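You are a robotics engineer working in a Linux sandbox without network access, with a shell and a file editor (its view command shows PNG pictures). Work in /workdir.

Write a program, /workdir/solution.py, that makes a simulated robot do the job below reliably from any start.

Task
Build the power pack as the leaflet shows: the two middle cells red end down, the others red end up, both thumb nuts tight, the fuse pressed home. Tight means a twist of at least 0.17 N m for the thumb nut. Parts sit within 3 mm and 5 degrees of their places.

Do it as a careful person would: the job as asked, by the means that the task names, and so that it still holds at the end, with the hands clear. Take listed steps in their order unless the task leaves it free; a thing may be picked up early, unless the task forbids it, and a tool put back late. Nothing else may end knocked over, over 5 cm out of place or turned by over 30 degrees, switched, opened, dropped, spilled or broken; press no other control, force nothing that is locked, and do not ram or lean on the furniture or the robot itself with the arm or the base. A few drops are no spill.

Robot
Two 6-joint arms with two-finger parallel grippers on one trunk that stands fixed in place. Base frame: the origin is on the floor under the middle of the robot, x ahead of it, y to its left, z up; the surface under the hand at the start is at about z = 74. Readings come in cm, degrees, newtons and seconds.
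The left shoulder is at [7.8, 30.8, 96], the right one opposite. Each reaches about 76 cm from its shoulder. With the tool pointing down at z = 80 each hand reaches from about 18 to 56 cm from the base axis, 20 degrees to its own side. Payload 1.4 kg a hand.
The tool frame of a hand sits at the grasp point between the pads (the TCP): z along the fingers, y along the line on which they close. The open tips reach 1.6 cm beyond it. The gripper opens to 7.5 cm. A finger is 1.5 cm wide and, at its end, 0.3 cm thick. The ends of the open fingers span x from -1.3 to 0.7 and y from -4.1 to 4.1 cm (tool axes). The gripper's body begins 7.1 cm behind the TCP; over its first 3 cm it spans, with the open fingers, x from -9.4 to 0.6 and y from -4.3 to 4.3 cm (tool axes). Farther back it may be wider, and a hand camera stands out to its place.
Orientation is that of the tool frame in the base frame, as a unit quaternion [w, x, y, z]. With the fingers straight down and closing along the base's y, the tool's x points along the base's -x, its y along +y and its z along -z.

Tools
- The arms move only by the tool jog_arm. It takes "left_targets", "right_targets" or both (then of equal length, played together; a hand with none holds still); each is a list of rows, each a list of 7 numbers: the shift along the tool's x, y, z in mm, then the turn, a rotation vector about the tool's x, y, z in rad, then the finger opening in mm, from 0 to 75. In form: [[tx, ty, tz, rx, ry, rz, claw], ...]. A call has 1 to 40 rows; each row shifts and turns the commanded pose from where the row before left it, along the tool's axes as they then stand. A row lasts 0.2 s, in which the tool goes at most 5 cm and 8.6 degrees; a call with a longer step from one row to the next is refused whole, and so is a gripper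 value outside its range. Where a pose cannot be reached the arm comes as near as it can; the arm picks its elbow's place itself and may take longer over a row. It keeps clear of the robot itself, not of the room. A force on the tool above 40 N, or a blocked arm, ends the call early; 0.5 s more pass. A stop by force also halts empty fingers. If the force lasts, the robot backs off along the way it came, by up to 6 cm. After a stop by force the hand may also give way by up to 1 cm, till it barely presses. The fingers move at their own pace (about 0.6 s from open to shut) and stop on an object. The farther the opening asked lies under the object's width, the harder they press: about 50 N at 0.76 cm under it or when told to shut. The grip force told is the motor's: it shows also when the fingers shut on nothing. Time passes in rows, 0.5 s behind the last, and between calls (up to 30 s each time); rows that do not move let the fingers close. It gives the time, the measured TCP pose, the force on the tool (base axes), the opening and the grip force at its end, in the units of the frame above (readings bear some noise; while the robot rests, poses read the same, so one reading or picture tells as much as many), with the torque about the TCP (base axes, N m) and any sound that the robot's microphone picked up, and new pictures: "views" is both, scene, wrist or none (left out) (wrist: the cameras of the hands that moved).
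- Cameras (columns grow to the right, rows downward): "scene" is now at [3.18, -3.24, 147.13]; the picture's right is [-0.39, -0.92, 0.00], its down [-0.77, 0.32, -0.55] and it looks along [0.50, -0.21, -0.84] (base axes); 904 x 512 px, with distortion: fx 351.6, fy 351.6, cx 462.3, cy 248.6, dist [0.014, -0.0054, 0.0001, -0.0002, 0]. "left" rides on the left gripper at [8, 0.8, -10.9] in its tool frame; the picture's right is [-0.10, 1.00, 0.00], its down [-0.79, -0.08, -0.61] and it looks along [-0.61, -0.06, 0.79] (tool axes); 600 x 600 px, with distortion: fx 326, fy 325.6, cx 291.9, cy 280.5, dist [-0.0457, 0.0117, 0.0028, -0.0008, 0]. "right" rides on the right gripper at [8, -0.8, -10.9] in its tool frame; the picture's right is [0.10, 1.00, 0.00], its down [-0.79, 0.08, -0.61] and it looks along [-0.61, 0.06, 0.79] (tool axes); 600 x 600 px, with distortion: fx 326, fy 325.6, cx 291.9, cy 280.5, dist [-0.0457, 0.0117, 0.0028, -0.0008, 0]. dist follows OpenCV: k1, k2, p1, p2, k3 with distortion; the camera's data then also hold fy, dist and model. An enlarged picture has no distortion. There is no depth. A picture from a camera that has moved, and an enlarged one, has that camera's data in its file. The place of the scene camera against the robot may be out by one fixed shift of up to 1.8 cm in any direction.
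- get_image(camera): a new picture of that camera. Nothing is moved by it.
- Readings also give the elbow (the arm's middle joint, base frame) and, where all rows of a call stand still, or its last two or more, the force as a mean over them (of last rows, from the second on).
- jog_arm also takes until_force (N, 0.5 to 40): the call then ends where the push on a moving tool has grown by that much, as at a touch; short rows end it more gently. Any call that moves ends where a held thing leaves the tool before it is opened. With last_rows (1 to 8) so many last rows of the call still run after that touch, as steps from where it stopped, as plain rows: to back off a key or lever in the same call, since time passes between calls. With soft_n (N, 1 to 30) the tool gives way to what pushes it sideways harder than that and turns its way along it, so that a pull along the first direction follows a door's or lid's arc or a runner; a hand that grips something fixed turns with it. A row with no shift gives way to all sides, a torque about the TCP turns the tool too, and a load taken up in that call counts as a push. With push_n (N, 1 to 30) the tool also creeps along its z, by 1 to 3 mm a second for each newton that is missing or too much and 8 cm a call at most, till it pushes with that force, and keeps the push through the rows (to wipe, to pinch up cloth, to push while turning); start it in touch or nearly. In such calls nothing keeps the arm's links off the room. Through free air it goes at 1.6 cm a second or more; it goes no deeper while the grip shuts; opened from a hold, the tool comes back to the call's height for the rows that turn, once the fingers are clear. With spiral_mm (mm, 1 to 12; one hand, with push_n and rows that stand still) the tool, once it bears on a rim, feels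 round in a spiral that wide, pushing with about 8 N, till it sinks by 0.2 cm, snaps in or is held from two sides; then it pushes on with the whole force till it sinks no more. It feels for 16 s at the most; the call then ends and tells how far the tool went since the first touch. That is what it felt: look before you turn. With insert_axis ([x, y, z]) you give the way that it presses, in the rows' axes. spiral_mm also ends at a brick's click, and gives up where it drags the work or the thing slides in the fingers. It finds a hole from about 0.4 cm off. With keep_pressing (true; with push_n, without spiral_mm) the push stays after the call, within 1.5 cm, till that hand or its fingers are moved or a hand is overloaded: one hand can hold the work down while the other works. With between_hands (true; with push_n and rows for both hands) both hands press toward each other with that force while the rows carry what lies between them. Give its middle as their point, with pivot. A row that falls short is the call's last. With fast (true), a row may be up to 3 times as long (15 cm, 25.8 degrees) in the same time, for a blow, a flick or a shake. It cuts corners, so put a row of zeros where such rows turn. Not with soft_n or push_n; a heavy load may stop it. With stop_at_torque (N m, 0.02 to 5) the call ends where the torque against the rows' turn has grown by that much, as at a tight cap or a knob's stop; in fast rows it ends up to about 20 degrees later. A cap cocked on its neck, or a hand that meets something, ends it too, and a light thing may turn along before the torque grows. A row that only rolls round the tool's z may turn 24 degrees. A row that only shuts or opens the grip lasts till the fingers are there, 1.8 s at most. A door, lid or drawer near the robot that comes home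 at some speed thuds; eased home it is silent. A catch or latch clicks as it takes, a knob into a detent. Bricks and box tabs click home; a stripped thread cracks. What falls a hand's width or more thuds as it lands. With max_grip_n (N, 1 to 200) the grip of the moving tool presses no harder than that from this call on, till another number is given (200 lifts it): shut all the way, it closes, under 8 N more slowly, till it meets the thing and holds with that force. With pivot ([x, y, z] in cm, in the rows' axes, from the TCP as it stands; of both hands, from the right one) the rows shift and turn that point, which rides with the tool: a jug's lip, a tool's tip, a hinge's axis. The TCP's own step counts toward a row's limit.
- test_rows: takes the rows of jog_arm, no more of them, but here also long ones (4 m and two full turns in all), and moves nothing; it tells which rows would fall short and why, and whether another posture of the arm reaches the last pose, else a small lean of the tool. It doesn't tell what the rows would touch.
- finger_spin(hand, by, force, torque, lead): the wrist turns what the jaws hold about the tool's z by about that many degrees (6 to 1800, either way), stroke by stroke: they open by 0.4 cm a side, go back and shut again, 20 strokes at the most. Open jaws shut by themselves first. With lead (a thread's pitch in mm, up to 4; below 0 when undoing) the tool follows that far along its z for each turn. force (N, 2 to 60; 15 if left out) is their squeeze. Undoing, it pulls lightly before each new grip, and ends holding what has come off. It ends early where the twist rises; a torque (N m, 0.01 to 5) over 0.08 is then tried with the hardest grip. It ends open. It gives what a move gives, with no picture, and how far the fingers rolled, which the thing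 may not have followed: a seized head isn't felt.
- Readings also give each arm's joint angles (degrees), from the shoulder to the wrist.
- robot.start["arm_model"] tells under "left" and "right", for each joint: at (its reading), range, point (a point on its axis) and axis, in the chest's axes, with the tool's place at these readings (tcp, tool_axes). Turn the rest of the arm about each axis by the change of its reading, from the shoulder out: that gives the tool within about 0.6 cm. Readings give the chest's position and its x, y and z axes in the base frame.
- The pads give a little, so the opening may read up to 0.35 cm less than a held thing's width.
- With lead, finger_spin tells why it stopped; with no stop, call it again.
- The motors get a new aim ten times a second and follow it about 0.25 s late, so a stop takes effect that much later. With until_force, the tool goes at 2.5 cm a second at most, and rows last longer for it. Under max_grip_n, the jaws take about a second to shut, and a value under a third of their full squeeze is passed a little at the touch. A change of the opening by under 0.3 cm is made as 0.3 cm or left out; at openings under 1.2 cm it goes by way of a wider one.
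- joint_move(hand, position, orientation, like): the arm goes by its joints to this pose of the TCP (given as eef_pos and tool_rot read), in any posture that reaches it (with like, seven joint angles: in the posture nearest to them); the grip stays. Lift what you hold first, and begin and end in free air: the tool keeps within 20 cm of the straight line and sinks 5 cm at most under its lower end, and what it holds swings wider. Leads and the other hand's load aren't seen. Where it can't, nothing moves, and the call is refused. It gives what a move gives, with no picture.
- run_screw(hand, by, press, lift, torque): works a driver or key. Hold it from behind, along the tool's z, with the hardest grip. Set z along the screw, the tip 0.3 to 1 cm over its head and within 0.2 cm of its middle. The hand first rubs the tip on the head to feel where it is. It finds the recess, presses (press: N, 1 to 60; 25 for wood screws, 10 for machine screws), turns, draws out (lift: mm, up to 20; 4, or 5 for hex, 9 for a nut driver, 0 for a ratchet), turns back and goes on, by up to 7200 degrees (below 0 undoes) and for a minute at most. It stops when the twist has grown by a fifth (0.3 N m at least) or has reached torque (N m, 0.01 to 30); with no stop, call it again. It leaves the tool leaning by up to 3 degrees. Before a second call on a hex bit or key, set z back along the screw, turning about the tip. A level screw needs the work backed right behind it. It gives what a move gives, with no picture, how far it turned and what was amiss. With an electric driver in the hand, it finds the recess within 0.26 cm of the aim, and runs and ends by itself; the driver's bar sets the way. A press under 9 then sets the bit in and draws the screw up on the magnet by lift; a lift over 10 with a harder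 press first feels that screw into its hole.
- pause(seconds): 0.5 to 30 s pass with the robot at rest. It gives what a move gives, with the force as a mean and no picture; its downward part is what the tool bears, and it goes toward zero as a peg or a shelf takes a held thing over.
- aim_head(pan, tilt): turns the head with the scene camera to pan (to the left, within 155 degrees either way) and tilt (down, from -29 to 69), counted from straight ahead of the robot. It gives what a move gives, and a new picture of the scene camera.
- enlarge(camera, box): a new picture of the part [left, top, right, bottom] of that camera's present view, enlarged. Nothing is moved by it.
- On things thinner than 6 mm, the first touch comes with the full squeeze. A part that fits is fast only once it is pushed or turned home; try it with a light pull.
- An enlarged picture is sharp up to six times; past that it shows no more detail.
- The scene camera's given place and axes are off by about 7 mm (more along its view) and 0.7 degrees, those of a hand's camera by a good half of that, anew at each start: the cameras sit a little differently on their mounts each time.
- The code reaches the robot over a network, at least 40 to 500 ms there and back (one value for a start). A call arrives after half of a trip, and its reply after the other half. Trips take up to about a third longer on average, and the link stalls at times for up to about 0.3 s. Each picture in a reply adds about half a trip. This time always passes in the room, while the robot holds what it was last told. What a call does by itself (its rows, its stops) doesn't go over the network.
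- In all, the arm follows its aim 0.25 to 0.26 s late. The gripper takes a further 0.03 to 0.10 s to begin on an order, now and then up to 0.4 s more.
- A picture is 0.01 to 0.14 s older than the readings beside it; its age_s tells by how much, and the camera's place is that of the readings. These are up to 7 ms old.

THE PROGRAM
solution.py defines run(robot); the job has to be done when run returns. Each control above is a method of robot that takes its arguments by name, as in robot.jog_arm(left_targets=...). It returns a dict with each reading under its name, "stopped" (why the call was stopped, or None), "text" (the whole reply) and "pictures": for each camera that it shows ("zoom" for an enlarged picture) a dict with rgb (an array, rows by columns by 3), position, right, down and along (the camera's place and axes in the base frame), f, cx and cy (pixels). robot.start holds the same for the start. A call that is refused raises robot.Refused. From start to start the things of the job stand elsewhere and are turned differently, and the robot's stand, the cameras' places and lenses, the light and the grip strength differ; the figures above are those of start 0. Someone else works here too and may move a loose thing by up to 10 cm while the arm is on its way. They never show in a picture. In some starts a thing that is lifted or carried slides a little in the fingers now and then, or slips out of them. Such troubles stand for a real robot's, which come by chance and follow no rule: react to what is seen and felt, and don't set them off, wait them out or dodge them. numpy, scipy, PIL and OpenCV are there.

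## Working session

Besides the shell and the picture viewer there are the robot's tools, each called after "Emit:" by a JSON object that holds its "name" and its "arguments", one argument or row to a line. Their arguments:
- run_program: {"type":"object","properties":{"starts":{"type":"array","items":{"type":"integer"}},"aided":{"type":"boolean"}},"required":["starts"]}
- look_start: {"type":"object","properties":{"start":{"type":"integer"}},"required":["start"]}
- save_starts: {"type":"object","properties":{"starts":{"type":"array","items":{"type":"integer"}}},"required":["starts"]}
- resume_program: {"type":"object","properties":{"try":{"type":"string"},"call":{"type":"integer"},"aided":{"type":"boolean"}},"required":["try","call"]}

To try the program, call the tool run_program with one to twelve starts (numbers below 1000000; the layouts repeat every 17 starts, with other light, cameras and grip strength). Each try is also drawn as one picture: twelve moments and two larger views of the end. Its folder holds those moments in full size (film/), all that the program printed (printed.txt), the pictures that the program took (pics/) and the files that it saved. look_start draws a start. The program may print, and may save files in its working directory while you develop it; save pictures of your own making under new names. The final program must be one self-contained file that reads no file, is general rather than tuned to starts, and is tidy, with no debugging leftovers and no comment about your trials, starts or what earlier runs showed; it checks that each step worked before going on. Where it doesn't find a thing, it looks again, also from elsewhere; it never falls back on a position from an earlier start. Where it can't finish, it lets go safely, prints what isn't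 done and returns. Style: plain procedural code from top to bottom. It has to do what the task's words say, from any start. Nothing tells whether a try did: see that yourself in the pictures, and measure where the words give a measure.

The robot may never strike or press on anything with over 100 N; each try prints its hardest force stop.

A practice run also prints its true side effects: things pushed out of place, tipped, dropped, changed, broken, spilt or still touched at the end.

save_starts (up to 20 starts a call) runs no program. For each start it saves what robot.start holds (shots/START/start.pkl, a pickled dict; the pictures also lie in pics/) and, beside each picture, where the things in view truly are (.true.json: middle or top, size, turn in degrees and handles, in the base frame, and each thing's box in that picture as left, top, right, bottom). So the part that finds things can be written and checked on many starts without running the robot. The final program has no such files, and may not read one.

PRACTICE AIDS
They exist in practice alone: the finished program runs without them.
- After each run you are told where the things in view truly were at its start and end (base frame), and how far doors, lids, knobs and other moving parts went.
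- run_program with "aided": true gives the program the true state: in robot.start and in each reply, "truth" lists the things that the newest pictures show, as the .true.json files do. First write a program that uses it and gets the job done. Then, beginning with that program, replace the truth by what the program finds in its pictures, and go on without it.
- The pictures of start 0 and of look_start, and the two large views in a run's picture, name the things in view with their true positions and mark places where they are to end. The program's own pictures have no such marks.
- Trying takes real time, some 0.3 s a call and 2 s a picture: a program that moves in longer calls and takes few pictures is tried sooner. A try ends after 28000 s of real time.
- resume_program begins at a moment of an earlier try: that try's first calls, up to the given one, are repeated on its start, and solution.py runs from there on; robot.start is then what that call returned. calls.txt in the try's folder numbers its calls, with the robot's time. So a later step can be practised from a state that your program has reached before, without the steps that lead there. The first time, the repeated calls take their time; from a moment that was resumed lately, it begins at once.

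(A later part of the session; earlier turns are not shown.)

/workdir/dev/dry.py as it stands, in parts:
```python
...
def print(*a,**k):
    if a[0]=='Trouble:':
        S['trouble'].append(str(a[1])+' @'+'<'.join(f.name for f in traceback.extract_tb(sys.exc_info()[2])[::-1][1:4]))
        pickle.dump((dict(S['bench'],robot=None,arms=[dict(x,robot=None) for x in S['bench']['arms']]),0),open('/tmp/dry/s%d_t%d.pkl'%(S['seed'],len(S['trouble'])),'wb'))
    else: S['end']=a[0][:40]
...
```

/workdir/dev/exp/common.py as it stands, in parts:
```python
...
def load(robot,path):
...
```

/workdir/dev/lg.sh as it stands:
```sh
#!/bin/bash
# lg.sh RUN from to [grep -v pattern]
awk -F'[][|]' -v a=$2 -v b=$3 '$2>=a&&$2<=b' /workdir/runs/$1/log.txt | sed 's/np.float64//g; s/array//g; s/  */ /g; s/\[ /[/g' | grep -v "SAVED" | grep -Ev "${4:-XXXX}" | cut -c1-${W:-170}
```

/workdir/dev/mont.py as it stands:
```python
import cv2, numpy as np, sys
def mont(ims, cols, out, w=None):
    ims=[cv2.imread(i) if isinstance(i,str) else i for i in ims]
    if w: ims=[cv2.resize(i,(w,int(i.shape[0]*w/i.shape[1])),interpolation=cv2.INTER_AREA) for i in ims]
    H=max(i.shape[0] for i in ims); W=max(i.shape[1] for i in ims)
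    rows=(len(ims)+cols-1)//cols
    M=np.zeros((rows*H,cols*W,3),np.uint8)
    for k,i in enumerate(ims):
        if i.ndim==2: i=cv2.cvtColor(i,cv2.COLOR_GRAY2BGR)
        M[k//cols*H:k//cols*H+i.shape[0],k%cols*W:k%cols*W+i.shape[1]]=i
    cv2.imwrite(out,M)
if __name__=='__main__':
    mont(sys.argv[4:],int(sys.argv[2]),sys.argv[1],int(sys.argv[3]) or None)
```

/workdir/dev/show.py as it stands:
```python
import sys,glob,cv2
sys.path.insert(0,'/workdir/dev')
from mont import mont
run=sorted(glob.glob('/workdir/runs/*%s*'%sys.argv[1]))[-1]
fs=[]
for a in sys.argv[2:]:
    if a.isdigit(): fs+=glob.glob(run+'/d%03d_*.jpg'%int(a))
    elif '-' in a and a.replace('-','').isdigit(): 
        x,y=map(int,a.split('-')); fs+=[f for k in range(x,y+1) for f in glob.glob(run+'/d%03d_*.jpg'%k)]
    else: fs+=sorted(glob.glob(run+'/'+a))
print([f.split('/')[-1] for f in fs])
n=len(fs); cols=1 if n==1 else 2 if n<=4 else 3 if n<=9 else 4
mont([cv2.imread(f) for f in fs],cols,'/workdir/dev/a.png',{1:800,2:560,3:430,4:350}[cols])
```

```bash
cd /workdir/dev; W=190 ./lg.sh 048_start11 235 480 "trim|renew|pack score|locate .* True|found|> survey|> clear|  at " | head -90
```

```text
[247|574] locate fuse False [0.27, 0.22] moved [0. 0. 0.] turn [0. 0. 0.] at [50.51 -15.47 74.47]
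[251|583] SEEK frame near [53.6 -20.9 76. ] score 0.19 [43.2 -14.5 81.2] up [-0.84 0.47 -0.27] cpu 6 TRUE [[47.4, -17.2, 75.3]]
[252|583] SEEK frame near [31.7 -33.2 76. ] score 0.22 [28.4 -18.1 81. ] up [-0.93 0.23 -0.29] cpu 9 TRUE []
[256|608] SEEK frame near [48.2 -16.9 74.7] score 0.77 [48. -16.9 75.3] up [-0.08 -0.05 1. ] cpu 10 TRUE [[47.4, -17.2, 75.3]]
[258|625] SEEK frame near [48. -16.9 75.3] score 0.61 [48.2 -16.8 74.9] up [-0.11 -0.04 0.99] cpu 7 TRUE [[47.4, -17.2, 75.3]]
[258|625] SIZE frame [48. -16.9 75.3] to [48.18 -16.87 74.9 ] up [-0.11 -0.04 0.99] TRUE [[47.4, -17.2, 75.3]]
[262|636] SEEK fuse near [49.2 -17.9 76. ] score 0.30 [50.8 -16.6 74.4] up [-0.58 0.52 -0.62] cpu 2 TRUE [[48.8, -16.7, 74.4]]
[269|653] SEEK fuse near [49.1 -17.6 76. ] score 0.32 [48.2 -16.7 75.5] up [0.79 -0.61 -0.07] cpu 2 TRUE [[48.8, -16.7, 74.4]]
[273|661] SEEK fuse near [49.4 -18.2 76. ] score 0.22 [48.9 -17.1 75.1] up [0.98 -0.18 -0.11] cpu 2 TRUE [[48.8, -16.7, 74.4]]
[283|684] SEEK fuse near [49.1 -18.1 76. ] score 0.36 [49.8 -17. 74.5] up [0.66 -0.66 -0.37] cpu 2 TRUE [[48.8, -16.7, 74.4]]
[283|684] == seat_part spacer frame
[283|684] > pick_up frame right
[285|692] locate board False [0.0, 0.0] moved [0. 0. 0.] turn [0. 0. 0.] at [44.61 -32.79 73.89]
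[285|692] > pick_up board right
[290|707] grasp right board lean 0 miss [-0.02 -0.1 0.11 0.09 0.16 0.09] w 1.09 q [-10. 42. 96. 43. 0. 62.]
[292|709] hold board score [0.71, 0.98] change [0.07 -0.01 0.01 0.17 -0.18 -0.27] vs grip [0.05 -0.01 0.12 0.17 -0.02 -0.27] w 1.09
[292|709] > put_down right
[295|715] hold board score [0.97] change [-0. 0. 0. 0. -0. -0.] vs grip [0.05 -0.01 0.12 0.17 -0.02 -0.27] w 1.09
[298|722] > drag frame
[307|743] > pick_up frame right
[311|752] grasp right frame lean 10 miss [0.03 0.02 0.09 -0.16 0.17 -0.07] w 5.82 q [8. 42. 99. 34. -14. -67.]
[313|754] hold frame score [0.59, 0.66, 0.68, 0.68, 0.68, 0.69] change [-0.05 -0.01 0.01 -0.1 0.8 -0.32] vs grip [-0.02 -0.01 0.09 -0.09 0.97 -0.33] w 5.82
[315|759] hold frame score [0.52, 0.57, 0.53, 0.57, 0.34, 0.57] change [-0. -0. 0. -0. -0. -0.] vs grip [-0.02 -0.01 0.09 -0.09 0.97 -0.33] w 5.82
[318|766] hold frame score [0.46, 0.45, 0.41, 0.43, 0.41, 0.23] change [0. -0. 0. -0. 0. -0.] vs grip [-0.02 -0.01 0.09 -0.09 0.97 -0.33] w 5.82
[320|770] hold frame score [0.46, 0.47, 0.46, 0.45, 0.49, 0.26] change [0. -0. 0. 0. -0. 0.] vs grip [-0.02 -0.01 0.09 -0.09 0.97 -0.33] w 5.82
[322|774] hold frame score [0.48, 0.51, 0.51, 0.44, 0.52, 0.23] change [0. -0. 0. -0. 0. -0.] vs grip [-0.02 -0.01 0.09 -0.09 0.97 -0.33] w 5.82
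[323|778] ENTER spacer frame [0 0] True [0.04 -0.04 3.07 -0.78 -1.11 -0.21] [2.5, 0.0, 1.0]
[326|785] SINK True [0. -0.01 -0.08 0.08 0.12 -0.07] [-2.4, -0.5, 0.4]
[329|789] SEAT frame [-0.17 -0.06 -0.37] tilt 2.2 [0.65, 0.64, 0.25, 0.77]
[329|789] == seat_part wide cap
[329|789] > pick_up wide cap right
[333|800] grasp right wide cap lean 10 miss [0.03 -0.06 0.12 -0.02 0.25 -0.16] w 5.82 q [-2. 26. 128. 16. -0. -2.]
[335|802] hold wide cap score [0.96, 1.0] change [-0.02 -0. 0. -0.02 -0.11 -0.05] vs grip [0.01 -0. 0.12 -0.02 0.14 -0.05] w 5.82
[337|807] hold wide cap score [0.99] change [-0. -0. 0. -0. -0. 0.] vs grip [0.01 -0. 0.12 -0.02 0.14 -0.05] w 5.82
[340|814] hold wide cap score [0.97] change [-0. -0. -0. 0. 0. 0.] vs grip [0.01 -0. 0.12 -0.02 0.14 -0.05] w 5.82
[344|820] TROUBLE something has slipped out of the right hand
[360|843] SEEK wide cap near [50.6 -20.1 76. ] score 0.95 [49.5 -21.1 75.2] up [-0.07 0.28 -0.96] cpu 2 TRUE [[47.9, -20.8, 75.2]]
[362|853] SEEK wide cap near [49.5 -21.1 75.2] score 0.97 [48.4 -20.8 75.3] up [0.23 0.19 -0.96] cpu 3 TRUE [[47.9, -20.8, 75.2]]
[362|853] SIZE wide cap [49.5 -21.1 75.2] to [48.42 -20.87 75.53] up [0.23 0.19 -0.96] TRUE [[47.9, -20.8, 75.2]]
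[362|853] > pick_up wide cap right
[368|871] grasp right wide cap lean 0 miss [-0.15 0.25 -0.04 -0.49 -0.47 0.04] w 5.12 q [5. 49. 87. 36. -10. 39.]
[370|874] hold wide cap score [0.91, 0.96] change [0.03 0.02 -0.02 0.75 -0.31 -0.42] vs grip [-0.11 0.02 -0.06 0.75 -0.79 -0.43] w 5.12
[370|874] > put_down right wide cap
[373|881] hold wide cap score [0.93, 0.94] change [-0. 0. 0. -0. -0. 0.] vs grip [-0.11 0.02 -0.06 0.75 -0.79 -0.43] w 5.12
[376|888] > pick_up wide cap left
[384|910] grasp left wide cap lean -10 miss [-0.29 -0.1 -0.08 0.35 -0.74 0.07] w 5.14 q [-31. 53. 83. 55. 3. -15.]
[386|912] hold wide cap score [0.85, 0.99] change [0.06 0.01 -0.05 0.31 0.15 -0.5 ] vs grip [-0.23 0.01 -0.13 0.3 -0.58 -0.5 ] w 5.14
[386|912] > hand_over left None
[388|918] hold wide cap score [0.79, 0.88] change [-0.11 -0. 0.02 -0.22 1.92 -0.03] vs grip [-0.34 0.01 -0.11 0.08 1.34 -0.53] w 5.14
[395|935] grasp right wide cap lean 20 miss [-0.03 0.1 0.12 0.07 -0.14 -0.24] w 5.81 q [16. 33. 125. -34. -68. 87.]
[401|950] hold wide cap score [0.36, 1.0] change [0.04 -0.01 0.08 0.08 0.14 0.17] vs grip [0.02 -0.01 0.2 0.08 0. 0.17] w 5.81
[404|958] hold wide cap score [0.96] change [-0. -0. -0. 0. -0. 0.] vs grip [0.02 -0.01 0.2 0.08 0. 0.17] w 5.81
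[406|961] hold wide cap score [0.97] change [-0. 0. -0. -0. -0. 0.] vs grip [0.02 -0.01 0.2 0.08 0. 0.17] w 5.81
[408|965] hold wide cap score [0.97] change [-0. -0. -0. 0. -0. -0.] vs grip [0.02 -0.01 0.2 0.08 0. 0.17] w 5.81
[410|968] hold wide cap score [0.98] change [-0. 0. -0. -0. -0. 0.] vs grip [0.02 -0.01 0.2 0.08 0. 0.17] w 5.81
[411|972] ENTER wide cap [0 0] True [0.18 -0.08 -0.08 -0.39 -1.45 -0.29] [-2.5, -1.3, -0.7]
[412|974] SINK True [-0.02 0.08 -0.1 -0.02 0.07 -0.23] [1.5, 0.6, 0.9]
[415|978] SEAT wide cap [-0.01 0.01 -0.02] tilt 0.2 [0.8, 0.92]
[415|978] == seat_part narrow cap
[415|978] > pick_up narrow cap right
[420|989] grasp right narrow cap lean 30 miss [0.18 0.04 -0.01 0.02 0.33 0.12] w 5.81 q [18. 66. 56. 29. 4. 7.]
[422|992] hold narrow cap score [0.17, 0.99] change [-0.07 0. -0.06 0.04 0.06 -0.09] vs grip [0.11 0. -0.06 0.04 0.39 -0.09] w 5.81
[424|996] hold narrow cap score [0.98] change [0. -0. 0. 0. 0. 0.] vs grip [0.11 0. -0.06 0.04 0.39 -0.09] w 5.81
[428|1004] INJECT down narrow cap row 6 of 12 [38.3 -14.8 83.8]
[429|1005] TROUBLE something has slipped out of the right hand
[429|1005] at drive < hover < enter < enter < place_part < seat_part < persist
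[445|1028] SEEK narrow cap near [50.5 -22.4 76. ] score 0.94 [39.2 -13.7 81.8] up [0.01 -0. 1. ] cpu 2 TRUE []
[447|1039] SEEK narrow cap near [39.2 -13.7 81.8] score 0.64 [39.4 -14. 81.7] up [-0.02 0.01 -1. ] cpu 3 TRUE [[38.7, -14.2, 81.7]]
[447|1039] SIZE narrow cap [39.2 -13.7 81.8] to [39.37 -13.95 81.58] up [-0.02 0.01 -1. ] TRUE [[38.7, -14.2, 81.7]]
[447|1039] > pick_up narrow cap right
[449|1046] > pick_up narrow cap right
[451|1050] > pick_up narrow cap left
[460|1074] grasp left narrow cap lean 20 miss [1.03 0.02 3.44 0.01 -0.5 0.37] w 7.34 q [-38. 48. 74. 35. 49. 63.]
[460|1074] TROUBLE the fingers did not shut on the narrow cap
[460|1074] at grasp < grasp < pick_up < take < fetch < place_part < seat_part < persist
[471|1088] > pick_up narrow cap left
[474|1098] > pick_up narrow cap left
```

```bash
cd /workdir/dev; W=190 ./lg.sh 049_start12 217 400 "trim|renew|pack score|locate .* True|found|> survey|> clear|  at |hold wide|hold frame" | head -60; python - <<'EOF'
import pickle,glob
f=sorted(glob.glob('/workdir/runs/048_start11/wide*.pkl'))[-1]
t=pickle.load(open(f,'rb'))[4]
for x in t:
    if x['name'] in('spacer frame','narrow contact cap','wide contact cap'): print({k:v for k,v in x.items() if k not in('box','boxes')})
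EOF
```

```text
[233|549] SEEK frame near [32.9 -2.5 74. ] score 0.75 [33. -2.5 74.4] up [-0. -0.01 1. ] cpu 15 TRUE [[33.8, -2.2, 74.4]]
[235|573] SEEK frame near [33. -2.5 74.4] score 1.00 [33. -2.4 74.4] up [-0. -0.03 1. ] cpu 14 TRUE [[33.8, -2.2, 74.4]]
[235|573] SIZE frame [33. -2.5 74.4] to [32.99 -2.42 74.53] up [-0. -0.03 1. ] TRUE [[33.8, -2.2, 74.4]]
[235|573] == seat_part spacer frame
[235|573] > drag frame
[245|613] > drag frame
[254|630] > pick_up frame right
[261|648] grasp right frame lean 0 miss [0.08 -0.08 0.16 0.13 0.23 0.04] w 5.85 q [45. 65. 56. 58. -1. 5.]
[273|671] ENTER spacer frame [0 0] True [0.18 -0.06 2.84 -0.42 -1.47 0.05] [-3.7, -1.9, -1.0]
[276|678] SINK True [0.03 0.01 -0.09 -0.03 -0.14 0.07] [0.1, 0.7, 1.1]
[279|682] SEAT frame [0.21 -0.01 0.14] tilt 0.8 [0.68, 0.68, 0.24, 0.58]
[279|682] == seat_part wide cap
[279|682] > pick_up wide cap right
[284|694] grasp right wide cap lean 0 miss [-0.06 -0.07 0.04 -0.17 0.08 0.19] w 5.85 q [14. 35. 114. 31. 0. -7.]
[287|698] INJECT lift wide cap row 1 of 8 [36.4 -22.6 79.2]
[288|699] TROUBLE something has slipped out of the right hand
[288|699] at drive < move < glide < lift < pick_up < take < fetch < place_part < seat_part < persist
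[304|724] SEEK wide cap near [36. -24. 74.] score 0.99 [36. -23.9 74.7] up [0.01 0.01 1. ] cpu 3 TRUE [[36.9, -23.3, 74.6]]
[306|735] SEEK wide cap near [36. -23.9 74.7] score 0.98 [36. -23.7 74.4] up [0. -0. 1.] cpu 3 TRUE [[36.9, -23.3, 74.6]]
[306|735] SIZE wide cap [36. -23.9 74.7] to [35.91 -23.94 74.65] up [0. -0. 1.] TRUE [[36.9, -23.3, 74.6]]
[306|735] > pick_up wide cap right
[308|742] locate wide cap False [0.0, 0.0] moved [0. 0. 0.] turn [0. 0. 0.] at [35.91 -23.94 74.04]
[308|742] TROUBLE the wide cap is not where it was
[308|742] at find_again < pick_up < take < fetch < place_part < seat_part < persist
[323|766] SEEK wide cap near [27.9 -29.6 74.1] score 0.95 [27.9 -29.4 74.9] up [0.01 0.01 1. ] cpu 2 TRUE [[28.9, -28.7, 74.6]]
[325|776] SEEK wide cap near [27.9 -29.4 74.9] score 0.99 [27.9 -29.2 74.6] up [0.01 0. 1. ] cpu 2 TRUE [[28.9, -28.7, 74.6]]
[325|776] SIZE wide cap [27.9 -29.4 74.9] to [27.78 -29.39 74.77] up [0.01 0. 1. ] TRUE [[28.9, -28.7, 74.6]]
[325|776] > pick_up wide cap right
[330|790] grasp right wide cap lean -10 miss [0.03 -0.03 -0.08 -0.07 0.1 -0.11] w 5.85 q [7. 31. 127. 33. 3. -13.]
[347|822] ENTER wide cap [0 0] True [0.22 -0.06 0.02 -0.35 -0.59 -0.15] [-1.5, -1.5, 0.6]
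[348|824] SINK True [0.05 -0.03 -0.03 -0.09 -0.2 -0.02] [1.8, 1.9, 1.1]
[351|828] SEAT wide cap [0.05 -0. 0.07] tilt 0.6 [0.78, 0.86]
[351|828] == seat_part narrow cap
[351|828] > drag narrow cap
[361|850] > pick_up narrow cap right
[364|857] > pick_up narrow cap right
[369|869] grasp right narrow cap lean 0 miss [-0.09 -0.15 0.06 0.23 0.12 0.04] w 2.44 q [20. 70. 46. 64. -0. 105.]
[371|872] hold narrow cap score [0.94, 1.0] change [0.04 0.03 -0.02 0.32 -0.35 -0.2 ] vs grip [-0.06 0.03 0.04 0.32 -0.23 -0.2 ] w 2.44
[371|872] > put_down right narrow cap
[374|880] hold narrow cap score [0.53, 0.94] change [0. -0. 0.42 -0.02 -0.74 -0.34] vs grip [-0.05 0.03 0.46 0.3 -0.97 -0.54] w 2.41
[377|887] > pick_up narrow cap right
[381|897] grasp right narrow cap lean 0 miss [-0.03 -0.06 -0.07 0.16 0.02 -0.21] w 5.85 q [55. 52. 81. 47. -1. -80.]
[383|900] hold narrow cap score [0.13, 1.0] change [0.15 0.03 -0.02 0.03 0.07 -0.36] vs grip [0.13 0.03 -0.09 0.03 0.09 -0.36] w 5.85
[385|905] hold narrow cap score [1.0] change [0. 0. -0. 0. -0. -0.] vs grip [0.13 0.03 -0.09 0.03 0.09 -0.36] w 5.85
[389|913] INJECT down narrow cap row 8 of 12 [37.3 -9.8 84. ]
[390|915] TROUBLE something has slipped out of the right hand
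[390|915] at drive < hover < enter < enter < place_part < seat_part < persist
{'name': 'spacer frame', 'centre': [40.1, -11.9, 80.6], 'size': [13.2, 5.9, 0.8], 'yaw': -123.0, 'tilt': 180, 'foot_top_z': [80.2, 81.0]}
{'name': 'wide contact cap', 'centre': [40.9, -10.8, 81.7], 'size': [5.2, 5.9, 1.2], 'yaw': 57.0, 'tilt': 0, 'foot_top_z': [81.1, 82.3]}
{'name': 'narrow contact cap', 'centre': [38.7, -14.2, 81.7], 'size': [2.5, 5.9, 1.2], 'yaw': 56.0, 'tilt': 0, 'foot_top_z': [81.1, 82.3]}
```

```bash
cd /workdir/dev; python show.py 048_start11 'd*_445.jpg' 'd*_447.jpg' 'd*_449.jpg' 'd*_313.jpg' 'd*_318.jpg' 'd*_329.jpg'; cp a.png b.png; ls ../runs/049_start12/d*_3[2-9]?.jpg | xargs -n1 basename | tr '\n' ' '
```

```text
['d047_445.jpg', 'd048_447.jpg', 'd049_449.jpg', 'd017_318.jpg', 'd018_318.jpg', 'd023_329.jpg']
d020_323.jpg d021_325.jpg d022_327.jpg d023_332.jpg d024_335.jpg d025_338.jpg d026_340.jpg d027_342.jpg d028_344.jpg d029_346.jpg d030_351.jpg d031_354.jpg d032_361.jpg d033_364.jpg d034_366.jpg d035_371.jpg d036_374.jpg d037_379.jpg d038_383.jpg d039_385.jpg 
```

View /workdir/dev/b.png

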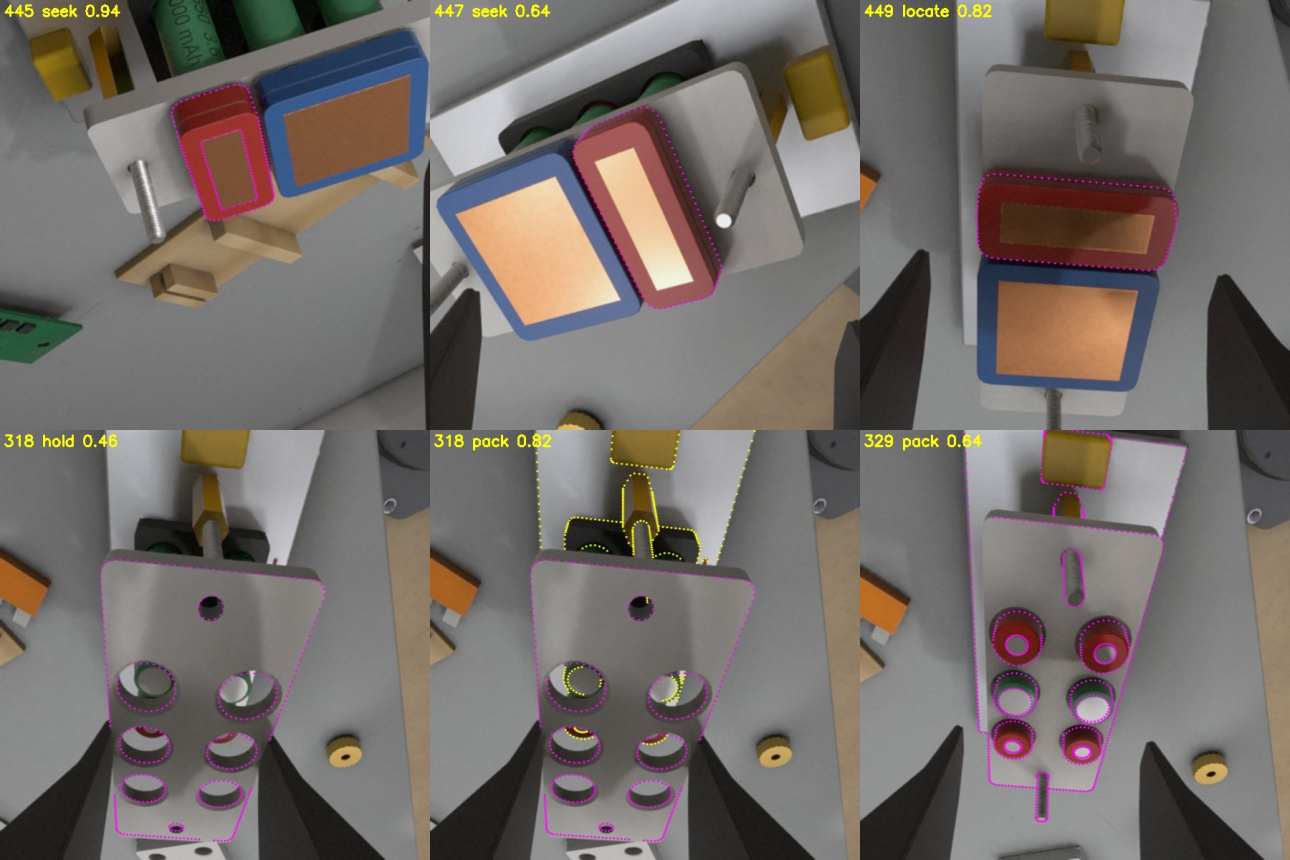

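```bash
cd /workdir/dev; ls; wc -l src/*.py
```

```text
a.png
an1.pkl
an1.py
an10.py
an10b.py
an11.py
an12.pkl
an12.py
an13.py
an14.py
an15.py
an16.py
an17.py
an18.py
an19.py
an2.pkl
an2.py
an20.py
an21.py
an22.py
an23.py
an24.py
an25.py
an26.py
an27.py
an28.pkl
an28.py
an29.py
an3.py
an30.pkl
an30.py
an31.py
an32.py
an33.py
an34.py
an35.py
an36.py
an37.py
an38.py
an39.py
an4.py
an5.py
an6.py
an7.py
an8.py
an9.py
b.png
benches.pkl
build.sh
c.png
dims.py
dr.sh
dry.py
dry_drop.py
e1.py
e2.py
ed.py
exp
layouts.py
lg.sh
lib.py
meas.py
mk_benches.py
mont.py
rs.sh
show.py
slides.py
src
src_0900
src_1045
st.sh
t1.py
t_seek.py
t_seek2.py
t_seek3.py
t_sk.py
    66 src/a_math.py
   273 src/b_vision.py
    84 src/c_models.py
    70 src/d_kin.py
   227 src/e_arm.py
   143 src/f_calib.py
   374 src/g_scene.py
   340 src/h_plan.py
   239 src/i_hand.py
   231 src/j_build.py
   114 src/k_nut.py
   130 src/l_base.py
   178 src/m_run.py
  2469 total
```

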